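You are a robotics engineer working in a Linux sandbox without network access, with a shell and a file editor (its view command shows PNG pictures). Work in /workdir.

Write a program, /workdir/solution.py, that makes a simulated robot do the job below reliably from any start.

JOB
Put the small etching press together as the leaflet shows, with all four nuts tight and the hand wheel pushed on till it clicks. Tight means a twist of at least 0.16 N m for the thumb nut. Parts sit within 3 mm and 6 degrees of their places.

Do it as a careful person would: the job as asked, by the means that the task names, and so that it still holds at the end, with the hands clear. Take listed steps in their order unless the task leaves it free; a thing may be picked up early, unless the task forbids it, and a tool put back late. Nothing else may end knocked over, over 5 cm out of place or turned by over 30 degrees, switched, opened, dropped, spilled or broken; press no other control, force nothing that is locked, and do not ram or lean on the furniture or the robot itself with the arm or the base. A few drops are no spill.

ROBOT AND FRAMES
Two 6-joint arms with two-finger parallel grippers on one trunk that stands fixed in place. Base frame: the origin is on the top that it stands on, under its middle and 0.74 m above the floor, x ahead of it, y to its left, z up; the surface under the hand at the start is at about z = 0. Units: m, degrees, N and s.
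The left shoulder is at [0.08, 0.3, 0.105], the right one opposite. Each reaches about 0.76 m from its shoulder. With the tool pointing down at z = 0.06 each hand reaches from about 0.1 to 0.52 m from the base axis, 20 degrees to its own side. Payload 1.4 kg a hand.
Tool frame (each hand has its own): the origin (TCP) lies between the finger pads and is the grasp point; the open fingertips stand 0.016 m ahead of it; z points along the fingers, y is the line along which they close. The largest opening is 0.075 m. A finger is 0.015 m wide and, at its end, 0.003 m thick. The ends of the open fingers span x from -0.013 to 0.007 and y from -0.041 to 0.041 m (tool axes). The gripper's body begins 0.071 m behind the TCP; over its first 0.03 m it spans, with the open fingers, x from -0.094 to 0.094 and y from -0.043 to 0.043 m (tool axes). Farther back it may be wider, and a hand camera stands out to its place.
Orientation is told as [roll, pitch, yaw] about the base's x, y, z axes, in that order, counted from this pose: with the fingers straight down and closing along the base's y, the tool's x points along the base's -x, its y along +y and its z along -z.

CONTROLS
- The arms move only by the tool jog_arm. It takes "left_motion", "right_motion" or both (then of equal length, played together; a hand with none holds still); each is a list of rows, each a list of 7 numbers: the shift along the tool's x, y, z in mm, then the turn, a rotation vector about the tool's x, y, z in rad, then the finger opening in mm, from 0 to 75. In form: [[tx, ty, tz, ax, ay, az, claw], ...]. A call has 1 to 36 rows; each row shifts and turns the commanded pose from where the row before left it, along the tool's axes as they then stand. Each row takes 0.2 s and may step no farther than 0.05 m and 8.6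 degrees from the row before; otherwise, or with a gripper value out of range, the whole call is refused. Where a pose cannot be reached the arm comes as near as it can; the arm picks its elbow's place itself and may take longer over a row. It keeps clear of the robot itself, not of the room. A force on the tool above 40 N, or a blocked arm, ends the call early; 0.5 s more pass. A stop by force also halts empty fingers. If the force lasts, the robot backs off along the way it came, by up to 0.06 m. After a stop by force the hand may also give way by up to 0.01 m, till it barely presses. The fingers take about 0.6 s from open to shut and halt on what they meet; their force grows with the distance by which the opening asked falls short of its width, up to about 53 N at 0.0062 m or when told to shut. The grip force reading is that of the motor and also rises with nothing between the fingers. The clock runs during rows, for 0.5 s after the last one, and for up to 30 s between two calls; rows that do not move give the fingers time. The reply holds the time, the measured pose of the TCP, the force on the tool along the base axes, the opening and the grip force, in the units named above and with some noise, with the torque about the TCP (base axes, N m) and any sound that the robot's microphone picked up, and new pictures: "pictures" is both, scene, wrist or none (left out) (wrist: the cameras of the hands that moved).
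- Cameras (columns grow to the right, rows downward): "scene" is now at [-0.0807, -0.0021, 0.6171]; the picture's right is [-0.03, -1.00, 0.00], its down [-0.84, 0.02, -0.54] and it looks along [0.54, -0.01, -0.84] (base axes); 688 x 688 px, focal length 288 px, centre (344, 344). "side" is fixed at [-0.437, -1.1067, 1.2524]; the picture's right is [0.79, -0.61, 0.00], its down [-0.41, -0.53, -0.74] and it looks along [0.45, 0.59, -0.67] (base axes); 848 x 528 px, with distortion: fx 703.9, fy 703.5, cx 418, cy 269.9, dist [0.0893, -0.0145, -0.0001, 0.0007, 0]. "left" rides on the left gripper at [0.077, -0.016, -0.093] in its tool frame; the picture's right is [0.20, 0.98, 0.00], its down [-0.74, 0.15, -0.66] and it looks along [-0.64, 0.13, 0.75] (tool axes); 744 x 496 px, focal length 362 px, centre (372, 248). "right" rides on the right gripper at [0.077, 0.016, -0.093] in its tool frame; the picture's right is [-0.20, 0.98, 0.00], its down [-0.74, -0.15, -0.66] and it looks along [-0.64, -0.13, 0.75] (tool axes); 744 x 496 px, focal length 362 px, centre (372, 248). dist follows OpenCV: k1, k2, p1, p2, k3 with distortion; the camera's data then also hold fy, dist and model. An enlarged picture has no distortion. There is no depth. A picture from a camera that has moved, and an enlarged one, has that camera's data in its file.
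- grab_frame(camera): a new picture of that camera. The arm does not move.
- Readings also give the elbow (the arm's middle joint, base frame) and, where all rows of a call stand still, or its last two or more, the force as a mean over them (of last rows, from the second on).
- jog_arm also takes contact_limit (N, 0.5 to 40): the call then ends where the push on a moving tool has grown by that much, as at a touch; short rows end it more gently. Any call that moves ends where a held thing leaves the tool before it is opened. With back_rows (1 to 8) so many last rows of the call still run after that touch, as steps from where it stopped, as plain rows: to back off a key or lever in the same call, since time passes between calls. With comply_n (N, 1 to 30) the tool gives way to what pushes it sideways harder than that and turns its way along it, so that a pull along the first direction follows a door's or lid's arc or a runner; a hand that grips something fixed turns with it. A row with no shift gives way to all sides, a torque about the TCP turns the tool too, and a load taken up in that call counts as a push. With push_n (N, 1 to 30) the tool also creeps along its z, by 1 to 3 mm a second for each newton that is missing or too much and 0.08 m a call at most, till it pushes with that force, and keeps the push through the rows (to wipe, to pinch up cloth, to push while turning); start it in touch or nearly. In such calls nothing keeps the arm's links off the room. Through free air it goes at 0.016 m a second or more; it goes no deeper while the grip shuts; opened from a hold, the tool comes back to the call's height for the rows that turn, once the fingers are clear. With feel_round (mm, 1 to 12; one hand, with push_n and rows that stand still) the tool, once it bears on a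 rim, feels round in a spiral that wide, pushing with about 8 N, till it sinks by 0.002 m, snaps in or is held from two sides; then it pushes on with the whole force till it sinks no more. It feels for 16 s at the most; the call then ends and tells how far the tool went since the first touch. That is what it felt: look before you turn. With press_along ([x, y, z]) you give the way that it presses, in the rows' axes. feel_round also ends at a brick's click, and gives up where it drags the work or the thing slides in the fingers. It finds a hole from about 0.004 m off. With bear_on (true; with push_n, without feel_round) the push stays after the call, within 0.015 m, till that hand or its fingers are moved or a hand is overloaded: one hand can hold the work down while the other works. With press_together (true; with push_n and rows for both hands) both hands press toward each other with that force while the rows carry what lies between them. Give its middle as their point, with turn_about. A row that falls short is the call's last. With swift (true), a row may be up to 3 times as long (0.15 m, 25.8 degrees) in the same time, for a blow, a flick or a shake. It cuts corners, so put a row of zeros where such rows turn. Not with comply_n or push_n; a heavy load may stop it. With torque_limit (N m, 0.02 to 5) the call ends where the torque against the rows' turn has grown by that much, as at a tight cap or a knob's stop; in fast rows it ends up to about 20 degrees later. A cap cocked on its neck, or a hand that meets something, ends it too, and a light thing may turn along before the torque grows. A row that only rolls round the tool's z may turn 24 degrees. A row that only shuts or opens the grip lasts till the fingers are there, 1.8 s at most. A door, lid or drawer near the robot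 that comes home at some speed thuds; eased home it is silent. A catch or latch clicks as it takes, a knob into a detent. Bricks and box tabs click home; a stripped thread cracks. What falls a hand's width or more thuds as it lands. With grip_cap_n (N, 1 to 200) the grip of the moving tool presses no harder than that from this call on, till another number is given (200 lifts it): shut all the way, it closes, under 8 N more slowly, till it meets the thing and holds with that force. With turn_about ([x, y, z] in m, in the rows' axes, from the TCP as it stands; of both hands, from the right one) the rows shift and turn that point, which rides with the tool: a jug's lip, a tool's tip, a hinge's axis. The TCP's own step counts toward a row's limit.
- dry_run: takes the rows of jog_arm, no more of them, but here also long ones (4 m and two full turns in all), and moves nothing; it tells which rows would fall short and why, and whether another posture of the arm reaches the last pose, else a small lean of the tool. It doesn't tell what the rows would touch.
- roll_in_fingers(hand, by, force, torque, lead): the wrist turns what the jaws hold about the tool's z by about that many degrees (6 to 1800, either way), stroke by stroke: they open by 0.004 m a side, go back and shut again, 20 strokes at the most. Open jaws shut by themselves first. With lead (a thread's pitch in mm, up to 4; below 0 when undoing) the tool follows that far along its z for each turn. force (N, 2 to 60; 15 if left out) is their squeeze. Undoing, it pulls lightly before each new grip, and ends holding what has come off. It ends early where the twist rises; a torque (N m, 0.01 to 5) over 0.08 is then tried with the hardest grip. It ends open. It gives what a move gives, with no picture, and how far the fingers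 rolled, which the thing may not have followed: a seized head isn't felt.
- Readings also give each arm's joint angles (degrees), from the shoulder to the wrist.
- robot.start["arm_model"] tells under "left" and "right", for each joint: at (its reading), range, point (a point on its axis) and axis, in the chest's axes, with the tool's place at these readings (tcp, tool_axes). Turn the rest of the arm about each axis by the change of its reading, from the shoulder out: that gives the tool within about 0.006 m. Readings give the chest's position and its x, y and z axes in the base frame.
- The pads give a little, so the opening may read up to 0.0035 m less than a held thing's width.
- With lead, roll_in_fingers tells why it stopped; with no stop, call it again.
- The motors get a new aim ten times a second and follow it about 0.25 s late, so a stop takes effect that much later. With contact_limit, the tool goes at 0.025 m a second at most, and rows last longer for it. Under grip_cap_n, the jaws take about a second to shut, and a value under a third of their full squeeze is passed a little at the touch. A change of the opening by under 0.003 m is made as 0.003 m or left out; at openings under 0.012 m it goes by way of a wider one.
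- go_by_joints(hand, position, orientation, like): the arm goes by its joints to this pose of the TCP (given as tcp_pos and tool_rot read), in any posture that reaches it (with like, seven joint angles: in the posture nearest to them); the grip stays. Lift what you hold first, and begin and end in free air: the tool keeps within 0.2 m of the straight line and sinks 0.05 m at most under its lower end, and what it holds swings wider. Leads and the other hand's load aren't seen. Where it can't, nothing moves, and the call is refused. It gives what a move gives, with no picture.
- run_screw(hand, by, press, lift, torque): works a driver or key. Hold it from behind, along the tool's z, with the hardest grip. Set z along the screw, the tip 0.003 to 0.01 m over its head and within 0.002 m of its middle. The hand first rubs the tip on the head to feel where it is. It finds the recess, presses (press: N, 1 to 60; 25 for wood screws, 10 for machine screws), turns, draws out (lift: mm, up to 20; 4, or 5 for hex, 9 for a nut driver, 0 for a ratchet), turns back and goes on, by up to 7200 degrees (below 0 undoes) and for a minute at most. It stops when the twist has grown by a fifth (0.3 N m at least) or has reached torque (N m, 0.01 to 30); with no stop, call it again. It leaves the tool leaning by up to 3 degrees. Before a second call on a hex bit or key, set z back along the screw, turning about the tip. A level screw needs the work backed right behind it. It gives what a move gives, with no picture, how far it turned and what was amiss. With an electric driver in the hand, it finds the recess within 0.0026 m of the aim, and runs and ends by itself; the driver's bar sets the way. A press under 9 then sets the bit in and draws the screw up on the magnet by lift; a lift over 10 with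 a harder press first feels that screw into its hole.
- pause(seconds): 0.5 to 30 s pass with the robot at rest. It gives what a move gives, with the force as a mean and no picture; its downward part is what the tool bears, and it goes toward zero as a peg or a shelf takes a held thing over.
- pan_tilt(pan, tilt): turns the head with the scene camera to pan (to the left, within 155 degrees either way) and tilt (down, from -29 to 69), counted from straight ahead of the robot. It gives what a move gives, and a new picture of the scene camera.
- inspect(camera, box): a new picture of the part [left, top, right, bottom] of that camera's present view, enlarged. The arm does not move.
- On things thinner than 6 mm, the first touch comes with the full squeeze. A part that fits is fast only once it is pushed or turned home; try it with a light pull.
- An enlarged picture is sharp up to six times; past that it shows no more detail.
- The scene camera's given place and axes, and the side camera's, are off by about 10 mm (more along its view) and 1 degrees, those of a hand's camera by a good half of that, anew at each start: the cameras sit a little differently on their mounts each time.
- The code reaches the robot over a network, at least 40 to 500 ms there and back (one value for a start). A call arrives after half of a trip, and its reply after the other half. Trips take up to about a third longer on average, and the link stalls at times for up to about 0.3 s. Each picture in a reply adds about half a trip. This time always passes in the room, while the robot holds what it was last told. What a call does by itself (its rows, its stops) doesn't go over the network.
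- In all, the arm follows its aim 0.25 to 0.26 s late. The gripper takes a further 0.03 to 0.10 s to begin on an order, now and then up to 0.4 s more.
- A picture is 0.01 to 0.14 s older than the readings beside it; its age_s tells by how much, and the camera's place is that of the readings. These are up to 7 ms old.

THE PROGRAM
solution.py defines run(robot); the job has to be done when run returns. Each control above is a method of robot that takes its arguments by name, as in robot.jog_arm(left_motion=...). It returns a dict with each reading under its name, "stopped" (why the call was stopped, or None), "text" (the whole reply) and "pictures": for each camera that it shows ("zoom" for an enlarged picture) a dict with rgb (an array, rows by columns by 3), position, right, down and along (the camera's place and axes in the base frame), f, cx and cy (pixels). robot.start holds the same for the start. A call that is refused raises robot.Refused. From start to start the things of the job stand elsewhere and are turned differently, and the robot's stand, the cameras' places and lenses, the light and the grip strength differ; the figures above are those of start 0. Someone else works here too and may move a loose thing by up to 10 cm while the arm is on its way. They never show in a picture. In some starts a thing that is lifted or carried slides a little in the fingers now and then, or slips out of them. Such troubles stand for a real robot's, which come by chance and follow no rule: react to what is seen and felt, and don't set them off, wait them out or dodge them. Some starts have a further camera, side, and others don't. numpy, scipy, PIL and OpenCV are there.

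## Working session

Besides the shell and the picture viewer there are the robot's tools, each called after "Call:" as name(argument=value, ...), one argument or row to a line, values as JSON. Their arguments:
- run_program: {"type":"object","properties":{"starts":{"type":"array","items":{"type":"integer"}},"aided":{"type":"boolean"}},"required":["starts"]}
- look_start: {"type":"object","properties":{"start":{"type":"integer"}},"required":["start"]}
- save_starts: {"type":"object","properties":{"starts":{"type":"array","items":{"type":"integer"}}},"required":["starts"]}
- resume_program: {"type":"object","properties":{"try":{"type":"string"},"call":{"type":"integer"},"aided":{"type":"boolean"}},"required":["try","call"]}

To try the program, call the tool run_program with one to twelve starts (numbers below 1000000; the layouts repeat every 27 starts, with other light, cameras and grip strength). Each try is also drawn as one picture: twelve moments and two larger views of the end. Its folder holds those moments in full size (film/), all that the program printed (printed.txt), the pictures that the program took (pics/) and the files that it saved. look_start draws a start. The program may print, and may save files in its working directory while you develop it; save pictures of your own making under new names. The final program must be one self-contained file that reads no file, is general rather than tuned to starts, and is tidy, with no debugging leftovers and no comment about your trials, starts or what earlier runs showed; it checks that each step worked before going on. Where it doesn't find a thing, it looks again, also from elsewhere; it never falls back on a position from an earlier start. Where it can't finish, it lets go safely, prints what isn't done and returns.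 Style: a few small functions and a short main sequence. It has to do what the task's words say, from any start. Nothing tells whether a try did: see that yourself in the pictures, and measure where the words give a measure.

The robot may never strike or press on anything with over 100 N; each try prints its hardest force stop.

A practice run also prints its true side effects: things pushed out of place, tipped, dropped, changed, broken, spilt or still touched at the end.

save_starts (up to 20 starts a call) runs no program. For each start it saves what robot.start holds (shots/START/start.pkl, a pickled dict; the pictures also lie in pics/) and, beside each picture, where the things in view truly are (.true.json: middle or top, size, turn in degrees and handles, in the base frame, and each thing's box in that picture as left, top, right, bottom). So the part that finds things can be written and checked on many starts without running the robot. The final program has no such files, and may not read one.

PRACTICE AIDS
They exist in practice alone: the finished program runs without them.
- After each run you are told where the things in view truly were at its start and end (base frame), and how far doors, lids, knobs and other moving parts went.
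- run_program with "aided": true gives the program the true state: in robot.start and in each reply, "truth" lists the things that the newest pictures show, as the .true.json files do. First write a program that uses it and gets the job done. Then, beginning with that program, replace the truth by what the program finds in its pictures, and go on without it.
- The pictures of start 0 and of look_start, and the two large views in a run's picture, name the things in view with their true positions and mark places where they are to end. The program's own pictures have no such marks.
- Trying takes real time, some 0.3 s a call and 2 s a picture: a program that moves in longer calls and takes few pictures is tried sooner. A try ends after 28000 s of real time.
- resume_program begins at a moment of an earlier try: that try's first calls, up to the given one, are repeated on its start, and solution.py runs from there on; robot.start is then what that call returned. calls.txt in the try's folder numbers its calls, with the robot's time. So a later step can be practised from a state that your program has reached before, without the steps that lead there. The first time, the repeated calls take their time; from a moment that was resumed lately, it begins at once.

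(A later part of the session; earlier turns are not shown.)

```bash
cd /workdir/dev; cat kin.py show.py lg.py build.py plot.py; ls ../runs/014_start3 ../runs/010_start3; cat ../runs/014_start3/notes.txt | tail -150
```

```text
import numpy as np, pickle, os, glob, cv2
np.set_printoptions(linewidth=200,suppress=True)
from scipy.spatial.transform import Rotation as Rot
DOWN=np.diag([-1.,1,-1])
J6=[0,1,3,4,5,6]
def T(R=np.eye(3),p=(0,0,0)):
    M=np.eye(4); M[:3,:3]=R; M[:3,3]=p; return M
def rv(v): return Rot.from_rotvec(v).as_matrix()
def lg(R): return Rot.from_matrix(R).as_rotvec()
def eul(r,p,y): return Rot.from_euler('xyz',[r,p,y],degrees=True).as_matrix()
inv=np.linalg.inv
def read_pose(r,h): return T(eul(*r[h+'_tool_rot'])@DOWN, r[h+'_tcp_pos'])
def read_q(r,h): return np.radians(r[h+'_joint angles'])[J6]
class Kin:
    def __init__(s,start,h):
        m=start['arm_model'][h]; c=np.array(start['chest position'])
        s.q0=np.radians(m['at'])[J6]; s.lim=np.radians(m['range'])[J6]
        s.pt=np.array(m['point'])[J6]+c; s.ax=np.array(m['axis'])[J6]; s.ax/=np.linalg.norm(s.ax,axis=1)[:,None]
        s.T0=T(Rot.from_matrix(np.array(m['tool_axes']).T).as_matrix(),np.array(m['tcp'])+c)
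    def fk(s,q,jac=False):
        M=np.eye(4); A=[];P=[]
        Rs=rv(s.ax*(q-s.q0)[:,None])
        for R,a,p in zip(Rs,s.ax,s.pt):
            A.append(M[:3,:3]@a); P.append(M[:3,:3]@p+M[:3,3])
            M=M@T(R,p-R@p)
        M=M@s.T0
        if not jac: return M
        A=np.array(A);P=np.array(P)
        return M,np.vstack([np.cross(A,M[:3,3]-P).T,A.T])
    def ik(s,G,q=None):
        q=(s.q0 if q is None else q).copy()
        for i in range(60):
            M,J=s.fk(q,True)
            e=np.r_[G[:3,3]-M[:3,3],lg(G[:3,:3]@M[:3,:3].T)]
            if np.abs(e).max()<1e-7: break
            d=J.T@np.linalg.solve(J@J.T+1e-6*np.eye(6),e)
            q+=d*min(1,0.3/np.abs(d).max())
        return q
    def margin(s,q): return np.degrees(np.minimum(q-s.lim[:,0],s.lim[:,1]-q))
class Log:
    def __init__(s,robot):
        s.r=robot; s.start=robot.start; s.Refused=robot.Refused; s.f=open('log.pkl','wb'); s.n=0; s.put('start',{},robot.start)
    def put(s,name,kw,r):
        os.makedirs('im',exist_ok=True)
        for k,v in r.get('pictures',{}).items(): cv2.imwrite(f'im/{s.n:04d}_{k}.jpg',v['rgb'][...,::-1],[cv2.IMWRITE_JPEG_QUALITY,96,cv2.IMWRITE_JPEG_SAMPLING_FACTOR,cv2.IMWRITE_JPEG_SAMPLING_FACTOR_444])
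        r=dict(r); r['pictures']={k:{a:b for a,b in v.items() if a!='rgb'} for k,v in r.get('pictures',{}).items()}
        pickle.dump((s.n,name,kw,r),s.f); s.f.flush()
        if r.get('truth'): s.truth=r['truth']
    def __getattr__(s,name):
        def f(**kw):
            r=getattr(s.r,name)(**kw); s.n+=1; s.put(name,kw,r); return r
        return f
def load_log(d):
    out=[]
    with open(d+'/log.pkl','rb') as f:
        while True:
            try: out.append(pickle.load(f))
            except EOFError: return out
class Raw:
    """open-loop command tracking for experiments"""
    def __init__(s,robot,h):
        s.r=robot; s.h=h; s.K=Kin(pickle.load(open('/workdir/shots/0/start.pkl','rb')),h); s.cmd=read_pose(robot.start,h); s.claw=75; s.last=robot.start
    def rows(s,G,step=0.02,ang=0.1):
        D=inv(s.cmd)@G; v=lg(D[:3,:3]); n=int(max(1,np.ceil(max(np.linalg.norm(D[:3,3])/step,np.linalg.norm(v)/ang))))
        out=[]; P=np.eye(4)
        for i in range(1,n+1):
            N=T(rv(v*i/n),D[:3,3]*i/n); d=inv(P)@N; P=N
            out.append([float(x) for x in np.r_[d[:3,3]*1e3,lg(d[:3,:3]),s.claw]])
        s.cmd=G.copy(); return out
    def go(s,G,step=0.02,ang=0.1,**kw):
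        rows=s.rows(G,step,ang)
        for i in range(0,len(rows),36):
            s.last=s.r.jog_arm(**{s.h+'_motion':rows[i:i+36]},**kw)
            if s.last['stopped']: print('STOP',s.last['stopped']); break
        return s.last
    def grip(s,w,**kw):
        s.claw=w; s.last=s.r.jog_arm(**{s.h+'_motion':[[0,0,0,0,0,0,w]]},**kw); return s.last
    def show(s,tag=''):
        r=s.last;h=s.h; print(tag,r[h+'_tcp_pos'],r[h+'_tool_rot'],r[h+'_ft_force'],r[h+'_width'],r[h+'_grasp_force'],r['stopped'] or '')
def rundir(run): return glob.glob(f'/workdir/runs/{run:03d}_*')[0]
def shots(run):
    """call number -> picture dict (file, cam, reply, truth) for a logged run"""
    d=rundir(run); L=load_log(d); out={}; last=L[0][3]
    for n,name,kw,r in L[1:]:
        if 'left_tcp_pos' in r: last=r
        for k,p in sorted(r['pictures'].items()):
            out[n]=dict(p,file=f'{d}/im/{n:04d}_{k}.jpg',cam=kw.get('camera',k),reply=last,truth=r.get('truth'))
    return out
def rgb(p): return cv2.imread(p['file'])[...,::-1].copy()
"""show.py RUN n1 n2 ... : overlays of the matches made in those pictures"""
from rig import *; from plot import grid
run=int(sys.argv[1]); M=matches(run); ims=[]; sc=float(os.environ.get('S',1)); cols=int(os.environ.get('C',2))
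for n in map(int,sys.argv[2:]):
    ms=[m for m in M if m['n']==n]
    if not ms: im=cv2.imread(sorted(glob.glob(f"{rundir(run)}/im/{n:04d}_*.jpg"))[0])[...,::-1]; im=cv2.resize((255*(im/255.)**.6).astype(np.uint8),None,fx=sc,fy=sc)
    else: im=draw(review(run,ms[-1]),[(sget(m['shape'],run),m['out'][0]) for m in ms],sc); print(n,[(m['shape'],round(m['out'][1],2)) for m in ms])
    im=np.ascontiguousarray(im); cv2.putText(im,str(n),(5,20),0,.7,(255,255,0),2); ims.append(im)
grid(ims,cols)
"""lg.py RUN [from to]: table of calls"""
from kin import *; import sys
run=int(sys.argv[1]); a,b=(int(v) for v in (sys.argv[2:]+['0','9999'][len(sys.argv)-2:])[:2])
notes={}
try:
    for l in open(rundir(run)+'/notes.txt'): n,t=l.split(' ',1); notes.setdefault(int(n),[]).append(t.rstrip())
except FileNotFoundError: pass
for n,name,kw,r in load_log(rundir(run)):
    if not a<=n<=b: continue
    hs=[h for h in('left','right') if h+'_motion' in kw or kw.get('hand')==h]
    for h in hs:
        if not os.environ.get('Q'): print(n,name[:4],h[0],len(kw.get(h+'_motion',[])),(np.array(r[h+'_tcp_pos'])*1e3).round(1).tolist(),r[h+'_tool_rot'],'F',r[h+'_ft_force'],'M',r[h+'_moment'][2],'w',round(r[h+'_width']*1e3,1),round(r[h+'_grasp_force']),('q',np.array(r[h+'_joint angles'])[J6].tolist()) if os.environ.get('J') else '',r['stopped'] or '',[l for l in r['text'].split('\n') if not l.startswith(('clock','left_','right_','chest','head','left joints','right joints'))] or '')
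    for t in notes.get(n,[]): print('   ',n,t)
import glob
open('/workdir/dev/press.py','w').write(''.join(open(f).read() for f in sorted(glob.glob('/workdir/dev/p_*.py'))))
import numpy as np, cv2
COL=[(200,0,0),(0,140,0),(0,0,220),(0,140,200),(160,0,160),(90,90,90)]
def panel(series,title='',w=420,h=260,line=True):
    im=np.full((h,w,3),255,np.uint8)
    X=np.concatenate([s[0] for s in series]);Y=np.concatenate([s[1] for s in series])
    x0,x1,y0,y1=X.min(),X.max()+1e-9,Y.min(),Y.max()+1e-9
    f=lambda x,y:np.c_[45+(np.asarray(x)-x0)/(x1-x0)*(w-55),h-20-(np.asarray(y)-y0)/(y1-y0)*(h-40)].astype(np.int32)
    for y in np.linspace(y0,y1,5):
        p=f([x0,x1],[y,y]); cv2.line(im,tuple(p[0]),tuple(p[1]),(220,220,220)); cv2.putText(im,f'{y:.3g}',(0,int(p[0,1])+4),0,0.38,(0,0,0))
    for x in np.linspace(x0,x1,4):
        p=f([x],[y0]); cv2.putText(im,f'{x:.3g}',(int(p[0,0])-22,h-4),0,0.38,(0,0,0))
    for s,c in zip(series,COL*3):
        p=f(*s)
        if line: cv2.polylines(im,[p],False,c,1,cv2.LINE_AA)
        for q in p: cv2.circle(im,tuple(int(v) for v in q),1 if line else 2,c,-1)
    cv2.putText(im,title,(50,12),0,0.45,(0,0,0)); return im
def grid(ims,n,path='/tmp/m.png'):
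    ims=list(ims); h=max(i.shape[0] for i in ims); w=max(i.shape[1] for i in ims)
    ims=[np.pad(i,((0,h-i.shape[0]),(0,w-i.shape[1]),(0,0))) for i in ims]
    while len(ims)%n: ims.append(np.zeros_like(ims[0]))
    cv2.imwrite(path,np.vstack([np.hstack(ims[i:i+n]) for i in range(0,len(ims),n)])[...,::-1])
../runs/010_start3:
__pycache__
calls.txt
film
film.png
im
log.pkl
matches.pkl
notes.txt
pics
press.py
printed.txt
shapes
solution.py
state_frame.pkl
state_p0.pkl
state_p1.pkl
state_p2.pkl
state_p3.pkl
state_p4.pkl
state_p5.pkl

../runs/014_start3:
__pycache__
calls.txt
film
film.png
im
log.pkl
matches.pkl
notes.txt
pics
press.py
printed.txt
shapes
solution.py
state_p0.pkl
state_p1.pkl
state_p2.pkl
state_p3.pkl
state_p4.pkl
state_p5.pkl
137    follow miss [-1.3 2.8 -0.6 | 0.6 -0.0 -0.1] dq [ 0.14 -0.21  0.38  0.35  0.24  0.02] bias [ 0.  -0.6 -1.1 -0.2  0.1 -0. ]
138 match top roller 0.73 moved [0.4 -0.3 -1.1 | 2.4 0.0 0.6]
138 match shape11 0.68 moved [0.2 -0.1 -0.3 | 0.1 -0.0 0.1]
138 STEER [-0.3 -3.6 1.0 | -3.0 0.1 -0.5]
139    follow miss [0.4 1.9 0.4 | 0.4 0.1 0.1] dq [-0.15  0.02 -0.13  0.5   0.08 -0.09] bias [ 0.1 -0.6 -1.  -0.5  0.   0. ]
140 match top roller 0.70 moved [0.2 -0.5 -0.8 | 0.0 -0.1 0.1]
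140 match shape11 0.77 moved [-0.4 -0.6 -0.3 | -0.0 0.0 0.1]
140 STEER [-2.2 -2.7 0.5 | -0.4 0.1 -0.1]
141    follow miss [-0.3 0.3 1.8 | 0.3 -0.0 0.2] dq [ 0.09  0.16 -0.61  0.7   0.21  0.29] bias [ 0.1 -0.6 -0.6 -0.9  0.   0. ]
142 match top roller 0.75 moved [0.1 0.2 0.1 | 0.2 0.0 0.3]
142 match shape11 0.69 moved [0.2 -0.0 0.2 | -0.1 -0.0 -0.1]
143    follow miss [0.6 0.9 -2.9 | 0.3 0.0 -0.0] dq [-0.1   0.18  0.44 -0.31  0.09 -0.15] bias [ 0.2 -0.7 -0.9 -0.7 -0.   0.1]
144 match top roller 0.69 moved [0.0 -0.0 0.2 | -0.1 -0.0 0.0]
144 match shape11 0.73 moved [-0.6 0.5 0.0 | 0.2 0.1 -0.0]
144 STEER [-2.2 -1.9 2.9 | -0.1 0.2 -0.1]
145    follow miss [-1.8 -0.5 1.6 | 0.2 -0.2 -0.0] dq [ 0.46 -0.03 -0.33  0.39  0.35  0.36] bias [-0.1 -0.7 -0.7 -1.  -0.2 -0.1]
146 match top roller 0.73 moved [0.1 -0.0 -0.3 | 0.2 -0.0 0.1]
146 match shape11 0.72 moved [0.3 0.0 0.0 | -0.0 -0.0 0.1]
146 STEER [-0.1 -0.8 -0.8 | -0.5 0.3 -0.2]
147    follow miss [1.4 0.4 -1.1 | 0.1 0.1 -0.1] dq [-0.26  0.18  0.03 -0.06 -0.09 -0.3 ] bias [ 0.  -0.8 -0.7 -0.9 -0.2  0.1]
148 match top roller 0.71 moved [0.0 -0.0 0.0 | -0.0 0.0 -0.0]
148 match shape11 0.72 moved [-0.5 -0.2 -0.7 | -0.1 0.0 -0.0]
148 STEER [-2.9 -1.4 1.1 | -0.2 -0.0 0.0]
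149    follow miss [1.0 0.2 0.6 | -0.1 0.1 0.1] dq [-0.23 -0.   -0.13  0.1  -0.12 -0.13] bias [ 0.2 -0.8 -0.6 -1.  -0.1  0.2]
150 match top roller 0.69 moved [0.1 0.1 0.1 | 0.0 -0.0 0.1]
150 match shape11 0.72 moved [0.0 0.1 0.6 | 0.1 0.1 -0.0]
150 STEER [-2.0 -1.4 0.2 | 0.2 0.1 -0.3]
151    follow miss [-0.3 1.4 -1.0 | 0.1 0.2 0.1] dq [-0.1  -0.13  0.37 -0.07 -0.11  0.02] bias [ 0.2 -0.8 -0.8 -0.9 -0.   0.1]
152 match top roller 0.74 moved [-0.0 -0.0 -0.1 | 0.1 0.0 -0.0]
152 match shape11 0.71 moved [0.4 -0.3 -0.1 | -0.1 -0.1 0.0]
152 STEER [-0.8 -2.2 1.3 | -0.2 -0.2 -0.1]
153    follow miss [0.7 1.5 1.3 | -0.2 -0.0 -0.3] dq [-0.23 -0.39  0.16  0.11 -0.16 -0.48] bias [ 0.4 -0.5 -0.9 -1.   0.1  0.4]
154 match top roller 0.72 moved [-0.0 0.1 0.3 | -0.1 0.0 0.0]
154 match shape11 0.71 moved [-0.3 0.2 -0.3 | 0.1 0.0 -0.0]
154 STEER [-1.9 -2.7 -1.3 | 0.4 0.1 0.2]
154 HELD [-0.1 0.6 3.2 | -0.2 5.7 -0.9]
155    follow miss [-4.5 -5.7 18.6 | -1.8 -0.2 0.5] dq [ 0.85 -1.5  -2.38  1.96 -0.21  1.45] bias [ 0.4  0.4  0.5 -2.2  0.1  0.4]
155 LOW [-2.4 -3.0 17.6 | -2.2 -0.3 0.3]
156 match top roller 0.40 moved [0.0 2.7 -3.9 | 10.8 0.2 -0.5]
156 match shape11 0.73 moved [-0.9 0.2 -0.6 | 0.1 0.0 0.0]
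156 LOW [0.4 -1.6 17.3 | 8.5 -0.2 -0.1]
158    follow miss [4.4 -6.2 -4.0 | -1.1 -0.7 -0.1] dq [-0.15  0.32  0.67 -2.25  0.17 -0.28] bias [ 0.4  0.4  0.1 -0.8  0.1  0.4]
159 match shape11 0.71 moved [0.5 0.1 0.1 | -0.1 0.0 -0.1]
159 match top roller 0.42 moved [2.2 0.0 0.7 | 0.2 0.0 0.2]
159 SEAT top roller [2.2 -0.1 0.7 | 0.2 0.0 0.2] 0.41600000000000004
161    follow miss [3.3 -1.3 -2.1 | 0.3 -0.3 0.2] dq [ 0.58  0.24  0.19 -0.79  0.17  0.77] bias [ 0.   0.2 -0.  -0.4 -0.1 -0. ]
163    follow miss [0.9 -0.9 -1.2 | -0.1 0.2 -0.2] dq [-0.19  0.33 -0.14  0.02  0.02 -0.04] bias [ 0.1 -0.  -0.3  0.3  0.1 -0.1]
164    follow miss [-0.2 -0.1 -0.8 | -0.2 0.5 0.3] dq [ 0.01  0.46 -0.38  0.51  0.01 -0.29] bias [ 0.1 -0.  -0.1 -0.   0.1 -0.1]
165 match bearing bar 0.84 moved [6.1 3.0 -3.0 | -0.4 -0.1 0.9]
166    follow miss [-0.6 -0.0 -1.5 | 0.1 0.2 -0.3] dq [-0.06  0.1   0.21 -0.19 -0.15  0.2 ] bias [ 0.1 -0.1 -0.2  0.1  0.1 -0.1]
167 match bearing bar 0.78 moved [-0.8 -0.3 0.4 | 0.5 -0.0 0.2]
168    follow miss [-1.3 0.9 -1.5 | 0.0 0.3 -0.2] dq [ 0.16  0.16  0.13 -0.04 -0.1   0.37] bias [ 0.  -0.2 -0.3  0.1  0.1 -0.3]
169 match bearing bar 0.80 moved [0.4 0.1 -0.1 | 0.5 -0.2 -0.1]
169 STEER [-0.5 0.0 1.7 | 0.4 -0.3 0.1]
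170    follow miss [0.4 1.7 -0.1 | -0.1 0.1 0.1] dq [ 0.3   0.29 -0.35  0.16  0.1   0.15] bias [ 0.  -0.4 -0.1  0.   0.1 -0.3]
172    follow miss [-0.7 0.9 -2.6 | -0.1 0.4 0.2] dq [ 0.2   0.4   0.1  -0.1   0.01  0.01] bias [ 0.  -0.6 -0.2  0.1  0.1 -0.3]
173 match bearing bar 0.85 moved [0.2 2.2 -0.9 | 1.4 -0.1 0.0]
173 HELD [-0.4 -0.2 0.8 | 0.1 -1.4 -0.1]
174    follow miss [0.9 -0.4 -0.1 | 0.2 -0.3 -0.2] dq [-0.14 -0.15  0.21 -0.4  -0.07  0.05] bias [ 0.  -0.5 -0.3  0.3  0.1 -0.3]
175    follow miss [0.1 -4.3 1.0 | -0.6 -0.1 0.3] dq [-0.15 -0.4   0.31  0.51  0.28 -0.51] bias [ 0.1 -0.3 -0.5  0.3 -0.   0. ]
176 match bearing bar 0.89 moved [-0.5 -0.1 1.1 | 0.1 0.2 -0.3]
176 match shape14 0.81 moved [1.5 1.9 -0.4 | 0.1 -0.1 -0.3]
177    follow miss [-0.7 -0.5 -3.3 | -0.5 0.0 -0.2] dq [ 0.14  0.24  0.42 -0.13  0.22  0.37] bias [ 0.  -0.4 -0.7  0.4 -0.2 -0.2]
178 match bearing bar 0.89 moved [-0.2 0.1 0.3 | 0.2 0.2 -0.0]
178 match shape14 0.77 moved [0.1 0.5 0.3 | 0.0 0.0 0.0]
178 STEER [0.5 1.3 3.5 | 0.4 -0.2 0.4]
179    follow miss [-0.5 -0.1 -1.4 | -0.3 0.1 0.2] dq [ 0.06  0.24  0.02  0.05 -0.01 -0.16] bias [ 0.  -0.4 -0.7  0.4 -0.2 -0.2]
180 match bearing bar 0.91 moved [-0.1 0.0 0.1 | 0.2 0.2 0.0]
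180 match shape14 0.80 moved [-0.8 0.2 0.1 | 0.0 0.0 0.0]
181    follow miss [0.8 -0.2 4.0 | 0.7 0.3 0.2] dq [-0.38 -0.4  -0.34  0.2  -0.57 -0.53] bias [ 0.3 -0.2 -0.5  0.3  0.2  0.1]
182 match bearing bar 0.95 moved [-0.2 0.0 0.1 | 0.1 0.3 -0.2]
182 match shape14 0.81 moved [0.7 -0.0 -0.2 | -0.0 -0.0 -0.0]
182 STEER [0.0 0.6 -4.0 | -0.8 -0.6 -0.0]
183    follow miss [0.4 -0.6 4.0 | 0.3 -0.2 -0.0] dq [-0.05 -0.43 -0.34  0.38  0.09 -0.03] bias [ 0.3  0.1 -0.3  0.   0.1  0.1]
184 match bearing bar 0.97 moved [0.2 -0.0 -0.1 | 0.1 -0.1 0.1]
184 match shape14 0.82 moved [0.0 0.1 0.3 | -0.0 -0.0 0.0]
184 STEER [-0.8 1.0 -3.5 | -0.3 0.3 -0.1]
185    follow miss [0.3 -0.5 3.4 | 0.2 0.3 0.2] dq [-0.23 -0.07 -0.66  0.65 -0.37 -0.39] bias [ 0.4  0.1  0.1 -0.4  0.3  0.4]
186 match bearing bar 0.93 moved [0.2 -0.0 -0.1 | 0.1 -0.2 0.0]
186 match shape14 0.80 moved [-0.2 -0.0 -0.4 | 0.0 0.0 -0.0]
186 STEER [-0.5 0.8 -3.3 | -0.2 0.0 -0.2]
187    follow miss [0.8 -0.7 3.3 | 0.1 -0.4 0.1] dq [-0.01 -0.25 -0.46  0.48  0.31 -0.14] bias [ 0.4  0.3  0.4 -0.6  0.2  0.5]
188 match bearing bar 0.97 moved [0.0 -0.0 -0.1 | 0.1 0.1 -0.0]
188 match shape14 0.80 moved [-0.0 0.0 -0.1 | 0.0 0.0 0.0]
188 STEER [-0.7 1.0 -3.1 | -0.1 0.3 -0.0]
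189    follow miss [-1.2 -0.5 3.2 | 0.4 0.1 -0.1] dq [ 0.01 -0.53 -0.    0.22 -0.26  0.13] bias [ 0.4  0.6  0.4 -0.8  0.3  0.4]
190 match bearing bar 0.88 moved [0.2 0.0 -0.1 | 0.1 -0.3 0.1]
190 match shape14 0.81 moved [0.2 0.1 -0.0 | 0.0 -0.0 -0.0]
190 STEER [1.2 0.8 -3.0 | -0.4 0.2 -0.0]
191    follow miss [-1.0 -1.1 -0.2 | -0.2 0.5 0.2] dq [-0.09  0.05  0.02  0.28 -0.36 -0.24] bias [ 0.5  0.5  0.4 -0.9  0.5  0.5]
192 match bearing bar 0.97 moved [-0.2 0.0 0.1 | 0.1 0.3 -0.1]
192 match shape14 0.80 moved [-0.2 -0.1 -0.3 | -0.0 0.0 0.0]
192 STEER [1.0 1.5 0.3 | 0.1 -0.7 -0.0]
192 HELD [0.2 -0.1 -0.6 | -0.8 -0.9 0.3]
193    follow miss [-1.3 -0.2 25.6 | 2.4 -1.3 -0.0] dq [ 0.24 -2.91 -2.03  2.27  0.14  0.28] bias [ 0.5  0.5  1.6 -2.3  0.5  0.5]
193 LOW [-2.3 -1.7 24.6 | 2.3 -0.6 -0.0]
194 match bearing bar 0.94 moved [0.0 -0.0 -0.0 | 0.0 -0.0 0.0]
194 match shape14 0.83 moved [-0.4 0.5 -0.3 | -0.1 -0.0 0.1]
194 LOW [-1.5 -2.6 24.8 | 2.3 -0.7 -0.2]
196    follow miss [1.0 0.6 14.2 | 2.1 -1.1 -0.1] dq [-0.06 -1.69 -1.06  0.42  0.09 -0.  ] bias [ 0.   0.   0.6 -0.3  0.   0. ]
197 match shape14 0.83 moved [-0.1 -1.7 0.7 | -0.2 0.1 -0.1]
197 match bearing bar 0.55 moved [-1.7 -1.2 -0.5 | 0.0 0.3 2.4]
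197 SEAT bearing bar [-1.8 -1.1 -0.5 | 0.0 0.3 2.4] 0.5467511885895404
200    follow miss [-1.4 0.3 -2.8 | -0.2 0.5 -0.1] dq [ 0.15  0.1   0.53 -0.15  0.12  0.24] bias [-0.1 -0.1  0.3 -0.2 -0.1 -0.1]
201    follow miss [-2.0 -0.4 -5.2 | -0.3 1.0 0.0] dq [ 0.03  0.62  0.3   0.14  0.03 -0.01] bias [-0.1 -0.4  0.1 -0.3 -0.1 -0.1]
202 match bearing bar 0.89 moved [12.0 7.9 -1.9 | -0.7 -0.5 0.3]
203    follow miss [0.9 -0.7 0.9 | 0.3 -0.5 -0.2] dq [-0.19 -0.39  0.36 -0.51 -0.15  0.  ] bias [ 0.  -0.2 -0.1  0.   0.  -0.1]
204 match bearing bar 0.90 moved [-0.9 0.1 0.1 | 0.1 0.0 0.5]
205    follow miss [0.0 0.3 1.4 | 0.0 0.1 0.0] dq [ 0.03  0.04 -0.39  0.42 -0.04 -0.  ] bias [ 0.  -0.2  0.2 -0.2  0.  -0.1]
206 match bearing bar 0.87 moved [-0.1 -0.0 -0.2 | 0.0 -0.1 -0.0]
206 STEER [-2.1 0.5 -1.3 | 0.0 -0.0 -0.0]
207    follow miss [-0.8 -0.6 -0.8 | 0.1 -0.2 0.1] dq [-0.07 -0.42  0.82 -0.61 -0.05 -0.2 ] bias [ 0.1  0.  -0.3  0.2  0.1 -0. ]
208 match bearing bar 0.82 moved [0.3 0.3 0.0 | 0.1 -0.1 -0.1]
208 STEER [-1.2 1.5 1.0 | 0.0 0.2 -0.2]
209    follow miss [-0.7 -0.7 -2.2 | 0.1 0.3 -0.1] dq [-0.13  0.19  0.22 -0.11 -0.14 -0.02] bias [ 0.1 -0.1 -0.5  0.2  0.2 -0. ]
210 match bearing bar 0.87 moved [-0.2 0.0 -0.6 | 0.1 -0.2 0.2]
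210 STEER [-1.2 1.6 1.8 | 0.2 -0.4 0.3]
211    follow miss [-0.2 1.9 1.7 | -0.0 -0.2 0.2] dq [ 0.31 -0.23 -0.04  0.05  0.08  0.14] bias [ 0.1  0.1 -0.4  0.2  0.2 -0. ]
213    follow miss [-1.7 -1.1 -5.6 | -0.2 1.1 -0.0] dq [-0.11  0.83  0.04  0.26 -0.06 -0.08] bias [ 0.1 -0.4 -0.5  0.   0.2 -0. ]
214 match bearing bar 0.81 moved [0.1 2.4 -0.1 | 1.7 -0.0 0.1]
214 HELD [-1.8 -0.1 2.0 | 0.0 -1.7 -0.1]
215    follow miss [0.2 1.8 1.4 | 0.1 -0.4 0.2] dq [ 0.26 -0.21 -0.01 -0.16  0.03  0.08] bias [ 0.1 -0.4 -0.5  0.1  0.2 -0. ]
216    follow miss [0.7 0.4 0.4 | -0.0 -0.5 0.1] dq [ 0.18 -0.07 -0.05 -0.13  0.43  0.03] bias [ 0.  -0.4 -0.4  0.2 -0.1 -0. ]
217 match bearing bar 0.88 moved [-0.6 0.0 1.4 | 0.3 0.2 -0.0]
217 match shape16 0.83 moved [0.3 0.9 0.4 | 0.4 -0.2 -0.2]
218    follow miss [0.5 -0.5 -1.2 | -0.4 0.1 -0.2] dq [-0.05  0.29 -0.03  0.12  0.17  0.16] bias [ 0.  -0.6 -0.4  0.1 -0.2 -0.1]
219 match bearing bar 0.88 moved [-0.1 0.1 0.1 | 0.2 0.1 -0.0]
219 match shape16 0.77 moved [1.6 -0.5 -2.3 | -0.0 -0.6 0.5]
219 STEER [0.4 0.7 -1.1 | 0.2 -0.7 0.8]
220    follow miss [-3.0 -0.1 -0.1 | 0.1 -0.1 0.4] dq [ 0.54 -0.45  0.5  -0.17  0.05  0.1 ] bias [ 0.  -0.6 -0.7  0.2 -0.2 -0.1]
221 match bearing bar 0.90 moved [0.0 0.0 -0.0 | 0.2 0.0 0.0]
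221 match shape16 0.72 moved [-0.3 1.2 0.3 | 0.1 -0.1 0.2]
222    follow miss [0.9 1.2 0.4 | 0.4 -0.2 0.2] dq [-0.04 -0.13  0.03 -0.42 -0.07 -0.25] bias [ 0.1 -0.5 -0.7  0.5 -0.2  0. ]
223 match bearing bar 0.80 moved [-0.0 0.0 0.0 | 0.1 -0.0 0.1]
223 match shape16 0.85 moved [-1.2 -0.7 1.3 | -0.3 0.7 -0.7]
223 STEER [-0.9 -1.1 1.8 | -0.6 0.9 -0.7]
224    follow miss [-0.3 0.1 1.6 | 0.3 0.0 0.0] dq [-0.02 -0.21 -0.14  0.13 -0.15 -0.06] bias [ 0.1 -0.4 -0.6  0.4 -0.1  0.1]
225 match bearing bar 0.90 moved [0.1 -0.0 -0.1 | 0.1 -0.0 0.0]
225 match shape16 0.79 moved [-0.4 -0.0 0.6 | 0.1 0.2 0.1]
225 STEER [0.4 0.1 -0.9 | -0.1 0.2 0.1]
225 HELD [-1.4 0.1 0.4 | -0.9 -1.4 0.0]
226    follow miss [-0.2 -0.0 21.9 | 1.4 -0.9 0.0] dq [ 0.01 -1.91 -3.01  3.28 -0.04 -0.02] bias [ 0.1 -0.4  1.2 -1.6 -0.1  0.1]
226 LOW [-0.6 -0.2 20.9 | 1.5 -1.1 -0.1]
227 match bearing bar 0.84 moved [0.4 -0.1 -0.4 | -0.2 0.2 0.1]
227 match shape16 0.78 moved [0.0 -0.3 -0.9 | -0.1 -0.0 0.1]
227 LOW [-0.4 -1.0 21.2 | 1.4 -0.8 -0.1]
229    follow miss [0.8 0.7 -5.2 | 0.5 -0.3 -0.1] dq [-0.06 -0.35  1.52 -1.76  0.03 -0.01] bias [ 0.1 -0.4  0.3 -0.5 -0.1  0.1]
230 match shape16 0.58 moved [-0.3 -0.7 0.6 | -0.1 -0.1 0.1]
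230 match bearing bar 0.33 moved [9.1 -3.9 2.2 | 0.2 0.3 1.0]
230 SEAT bearing bar [8.9 -4.4 2.2 | 0.2 0.3 1.0] 0.33064516129032256
```

View /workdir/start0/pics/000_scene.png

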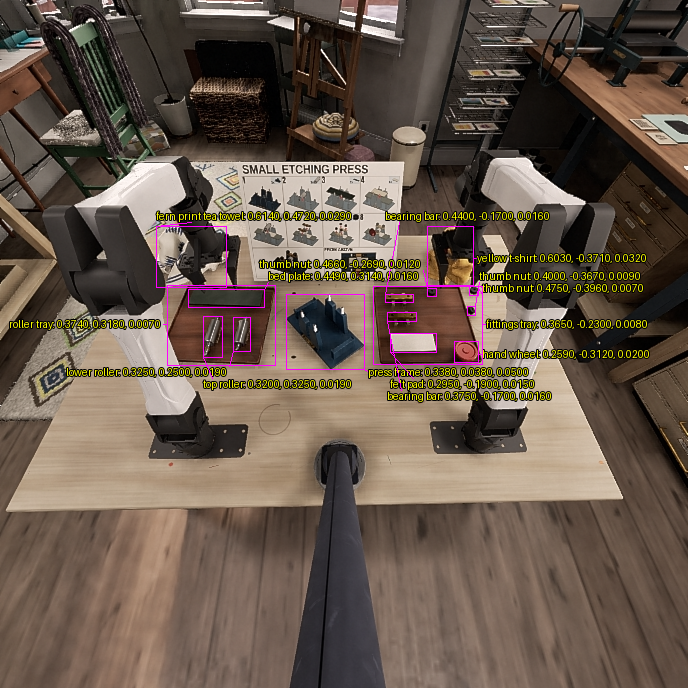

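```bash
cd /workdir/dev; S=1.3 python3 show.py 14 154 156 225 227; python3 lg.py 14 20 40
```

```text
154 [('top roller', np.float64(0.72)), ('shape11', np.float64(0.71))]
156 [('top roller', np.float64(0.4)), ('shape11', np.float64(0.73))]
225 [('bearing bar', np.float64(0.9)), ('shape16', np.float64(0.79))]
227 [('bearing bar', np.float64(0.84)), ('shape16', np.float64(0.78))]
20 jog_ l 5 [194.4, -11.6, 116.5] [0.6, -10.6, -88.5] F [1.7, -1.7, 0.1] M -0.07 w 27.2 51   
    20    follow miss [-1.1 0.1 -1.1 | 0.5 0.0 -0.0] dq [ 0.26  0.34 -0.18  0.31  0.21  0.2 ] bias [-0.1 -0.7 -0.8 -0.3  0.  -0.1]
    21 match lower roller 0.69 moved [-0.0 -0.1 0.3 | -0.6 -0.0 -0.0]
    21 match frame 0.83 moved [0.2 0.0 0.4 | -0.0 -0.0 -0.1]
22 jog_ l 10 [195.1, -11.5, 108.4] [0.6, -10.3, -88.4] F [1.9, -0.2, 0.7] M -0.08 w 27.2 50   
    22    follow miss [-0.5 0.2 -1.2 | 0.2 0.1 0.1] dq [0.06 0.16 0.08 0.01 0.02 0.16] bias [-0.1 -0.8 -0.8 -0.3 -0.  -0.2]
    23 match lower roller 0.72 moved [0.2 0.0 -0.1 | 0.1 -0.1 0.3]
    23 match frame 0.81 moved [-0.5 -0.2 -0.4 | -0.0 0.0 0.1]
    23 STEER [-1.6 -1.5 1.2 | -0.3 0.0 -0.4]
24 jog_ l 10 [195.6, -12.3, 109.7] [0.6, -10.8, -88.7] F [2.3, 0.0, -0.2] M -0.1 w 27.2 51   
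    24    follow miss [0.7 -0.3 0.4 | -0.2 0.0 0.1] dq [-0.14 -0.06 -0.03 -0.1  -0.11 -0.05] bias [-0.1 -0.8 -0.8 -0.2  0.1 -0.2]
    25 match lower roller 0.77 moved [0.1 0.3 0.1 | 0.2 -0.0 0.3]
    25 match frame 0.84 moved [-0.1 0.2 -0.1 | -0.0 0.0 -0.1]
    25 STEER [-2.1 -0.8 -0.4 | 0.0 0.0 -0.5]
26 jog_ l 9 [196.0, -12.5, 108.8] [0.6, -10.9, -89.4] F [0.9, 0.4, 1.3] M -0.11 w 27.2 51   
    26    follow miss [1.2 -0.5 -0.2 | -0.1 0.0 -0.2] dq [-0.16  0.15 -0.14 -0.06 -0.11 -0.38] bias [ 0.  -0.9 -0.7 -0.2  0.1  0.1]
    27 match lower roller 0.74 moved [0.2 -0.1 -0.1 | 0.0 -0.0 0.3]
    27 match frame 0.84 moved [-0.3 0.3 -0.3 | 0.1 -0.0 0.0]
    27 STEER [-2.5 -0.8 0.9 | 0.1 0.1 -0.0]
28 jog_ l 10 [194.0, -11.0, 108.1] [0.6, -10.8, -89.3] F [1.4, -0.6, 0.2] M -0.06 w 27.2 51   
    28    follow miss [-0.3 0.8 -0.8 | -0.1 -0.0 0.1] dq [-0.02 -0.26  0.5  -0.32 -0.02  0.1 ] bias [ 0.1 -0.7 -1.  -0.   0.1 -0. ]
    29 match lower roller 0.72 moved [0.2 0.1 0.1 | -0.1 -0.0 0.3]
    29 match frame 0.82 moved [0.1 0.3 0.1 | 0.0 0.0 -0.0]
    29 STEER [-0.7 -2.2 1.5 | 0.1 0.2 -0.5]
30 jog_ l 10 [194.4, -10.8, 109.4] [0.6, -10.5, -89.8] F [1.4, 0.1, 0.5] M -0.12 w 27.2 50   
    30    follow miss [0.0 0.9 0.6 | 0.1 -0.1 -0.1] dq [-0.   -0.12  0.    0.18  0.11 -0.08] bias [ 0.1 -0.7 -1.  -0.1  0.1  0. ]
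    31 match lower roller 0.78 moved [0.1 -0.2 -0.2 | -0.0 -0.0 0.0]
    31 match frame 0.80 moved [0.4 -0.5 0.5 | -0.1 0.0 0.0]
    31 STEER [-1.2 -2.3 0.3 | -0.2 0.1 0.0]
32 jog_ l 10 [194.7, -12.7, 110.0] [0.6, -10.7, -89.7] F [1.9, 0.1, 0.0] M -0.12 w 27.2 51   
    32    follow miss [-0.2 -1.1 0.5 | 0.0 -0.1 -0.0] dq [ 0.15  0.18 -0.34  0.13  0.13  0.13] bias [-0.  -0.8 -0.8 -0.2 -0.  -0. ]
    33 match lower roller 0.71 moved [-0.1 0.1 0.1 | -0.1 0.0 -0.1]
    33 match frame 0.83 moved [-0.3 -0.3 -0.0 | 0.0 -0.0 -0.0]
    33 STEER [-1.3 -0.7 -0.3 | 0.1 0.1 0.1]
    33 HELD [2.3 -0.1 -0.2 | 0.1 0.5 -0.0]
34 jog_ l 36 [193.5, -12.6, 53.3] [0.7, -11.2, -89.5] F [2.2, -0.4, 12.0] M -0.09 w 27.2 51   
35 jog_ l 1 [193.0, -12.9, 53.2] [0.6, -11.3, -89.6] F [1.7, -0.3, 10.9] M -0.15 w 27.2 51   
    35    follow miss [-4.5 -1.5 12.9 | -0.6 0.0 -0.1] dq [ 0.67 -1.31 -1.35  2.12 -0.13  0.61] bias [-0.   0.  -0.  -1.5 -0.  -0. ]
    35 LOW [-3.0 -0.6 11.9 | -0.7 -0.1 -0.1]
    36 match lower roller 0.49 moved [-0.0 -0.4 -0.5 | -0.0 0.0 -0.2]
    36 match frame 0.71 moved [-1.9 -0.1 -0.8 | -0.0 0.2 -0.2]
    36 LOW [0.5 0.6 11.8 | -0.6 -0.4 0.0]
37 jog_ l 1 [196.0, -12.9, 53.6] [1.1, -11.4, -89.3] F [0.1, 2.4, 8.6] M -0.09 w 37.3 0   
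38 jog_ l 13 [199.6, -15.8, 152.2] [1.6, -12.7, -89.5] F [-3.2, 8.6, -5.7] M -0.08 w 37.3 0   
    38    follow miss [4.9 -3.6 -2.1 | -1.3 -0.5 0.0] dq [-0.54 -0.23  0.77 -1.92 -0.15 -0.51] bias [-0.   0.2 -0.5 -0.3 -0.  -0. ]
    39 match frame 0.84 moved [2.6 1.0 0.3 | 0.2 -0.1 0.1]
    39 match lower roller 0.92 moved [0.8 1.0 0.2 | -0.2 0.0 -0.2]
    39 SEAT lower roller [0.8 0.9 0.2 | -0.2 0.0 -0.3] 0.9158653846153846
40 jog_ l 1 [199.9, -15.4, 152.4] [1.6, -12.7, -89.4] F [0.4, 0.2, -0.7] M -0.03 w 74.2 0   
```

View /tmp/m.png

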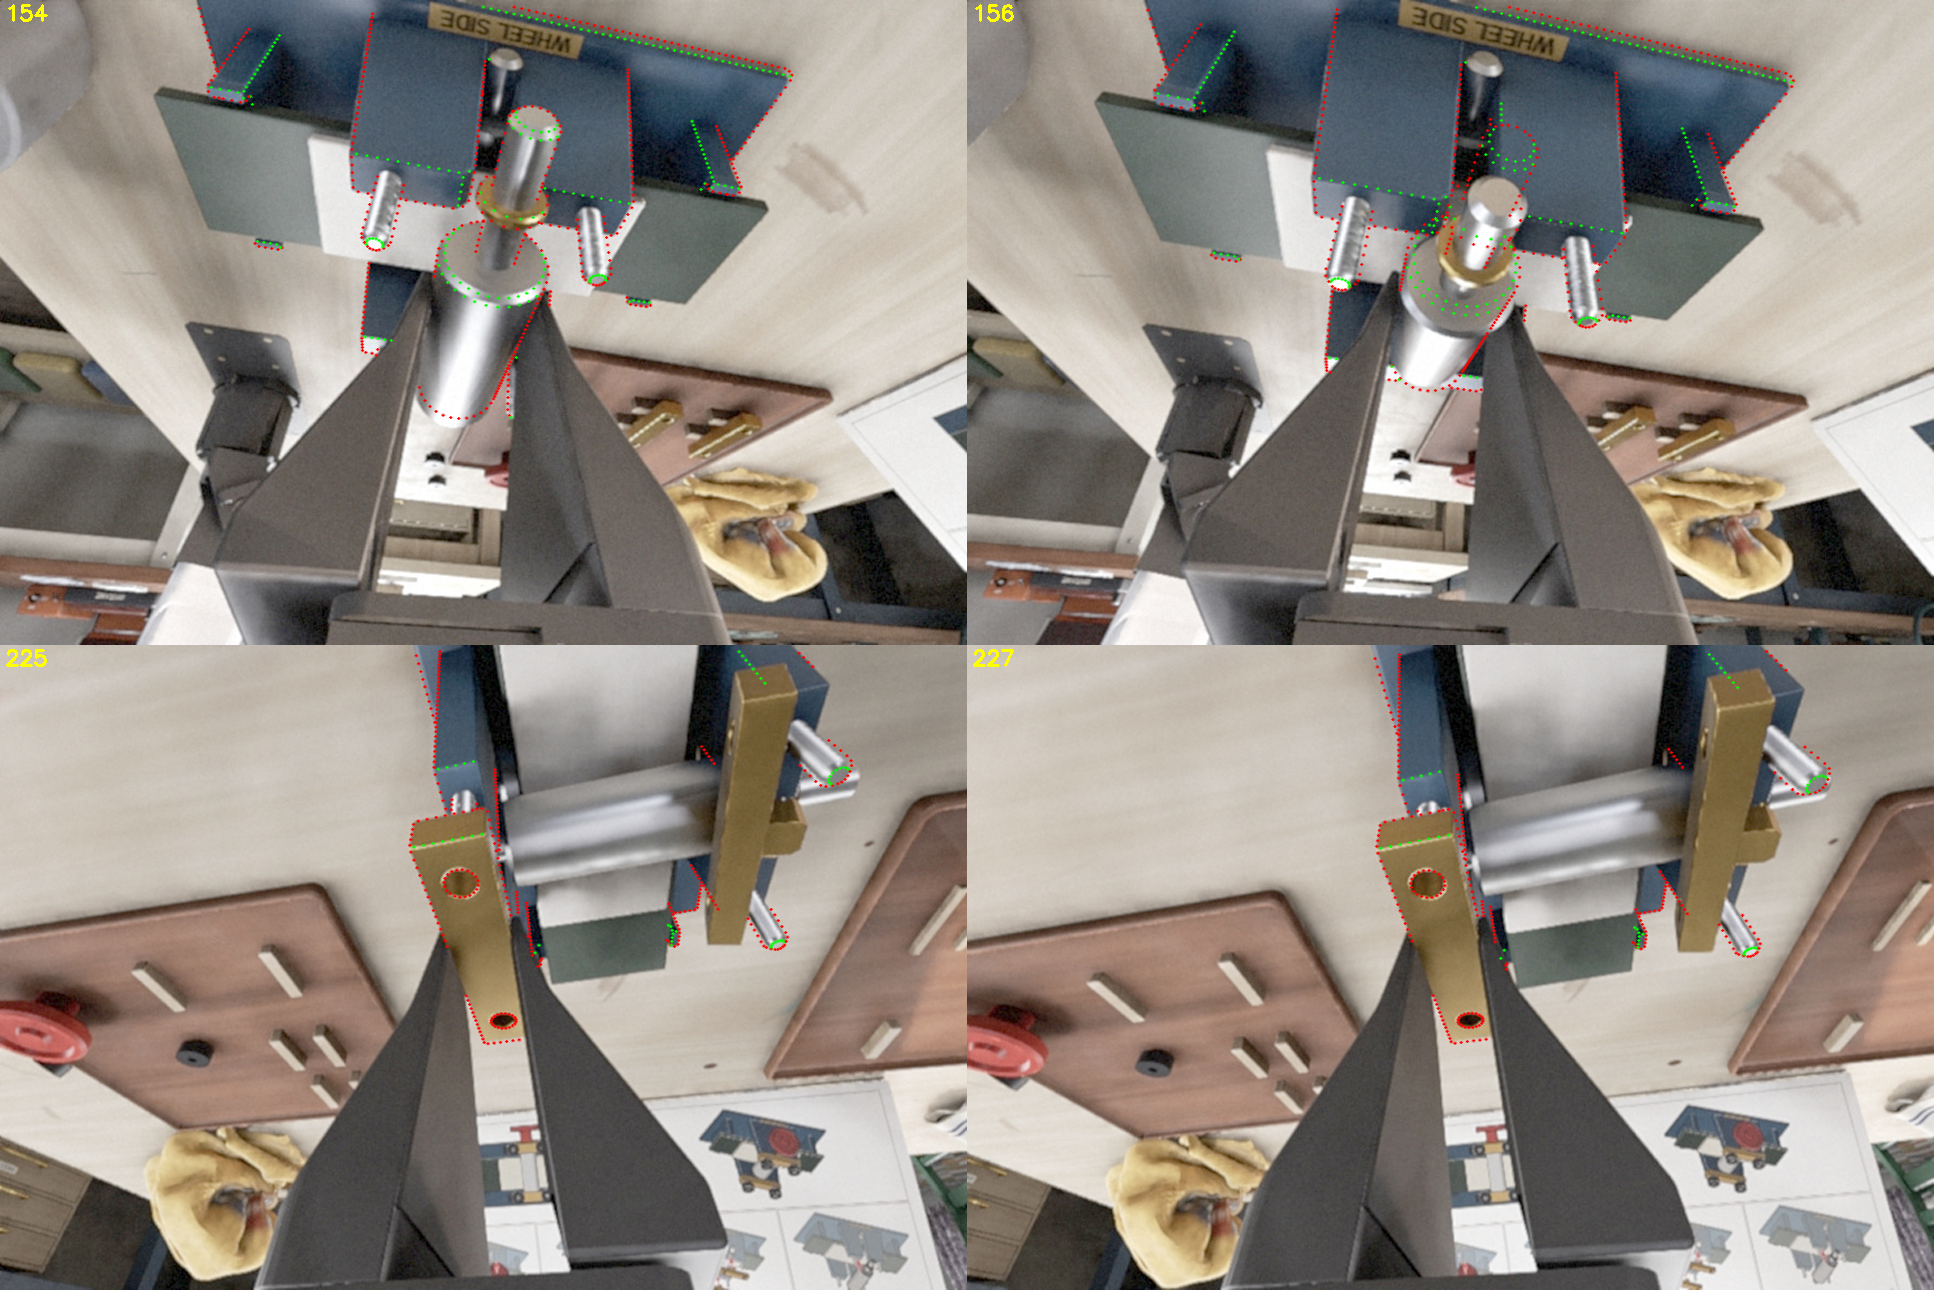

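```bash
cd /workdir/dev; cat k3.py; python3 k3.py | tail -30; S=1.2 python3 show.py 14 36 194 197 230
```

```text
from rig import *
from kin import *
import press as P
job=load(None,14,'p0'); L=load_log(rundir(14))
for h,a,rng in (('left',job.left,range(15,36)),('right',job.right,range(100,114))):
  for i in rng:
    n,name,kw,r=L[i]
    if name=='grab_frame':
        c=camera_pose(r['pictures'][h])@np.linalg.inv(a.told_mount); t=read_pose(L[i-1][3],h)
        print(n,fmt(gap(t,c)),r['pictures'][h]['age_s'])
15 [1.4 1.3 -0.2 | 0.1 -0.1 -0.1] 0.107
17 [1.1 1.1 -0.2 | 0.0 -0.1 0.0] 0.091
19 [1.1 1.0 -0.2 | -0.0 -0.1 0.1] 0.105
21 [1.5 0.9 -0.0 | -0.0 -0.1 0.0] 0.109
23 [1.5 1.0 -0.4 | -0.0 -0.0 0.1] 0.106
25 [1.4 1.2 -0.3 | -0.0 -0.0 0.0] 0.097
27 [0.8 1.4 -0.8 | 0.1 -0.1 -0.0] 0.08
29 [1.1 1.5 -0.7 | 0.1 -0.1 0.1] 0.097
31 [1.6 1.3 -0.2 | 0.0 -0.0 0.0] 0.104
33 [1.1 1.2 -0.3 | -0.0 -0.1 0.0] 0.092
101 [-0.2 -0.8 -0.1 | -0.1 -0.0 -0.2] 0.087
103 [0.0 -0.2 -0.1 | -0.1 -0.0 -0.0] 0.108
105 [0.0 -0.4 -0.6 | -0.1 -0.0 -0.1] 0.085
107 [0.1 -0.2 0.1 | -0.1 -0.0 -0.1] 0.101
109 [0.4 -0.4 -0.1 | -0.0 -0.1 -0.0] 0.078
111 [-0.0 -0.4 0.1 | -0.1 -0.0 -0.0] 0.082
113 [0.2 -0.3 -0.0 | 0.0 -0.0 -0.0] 0.102
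36 [('lower roller', np.float64(0.49)), ('frame', np.float64(0.71))]
194 [('bearing bar', np.float64(0.94)), ('shape14', np.float64(0.83))]
197 [('shape14', np.float64(0.83)), ('bearing bar', np.float64(0.55))]
230 [('shape16', np.float64(0.58)), ('bearing bar', np.float64(0.33))]
```

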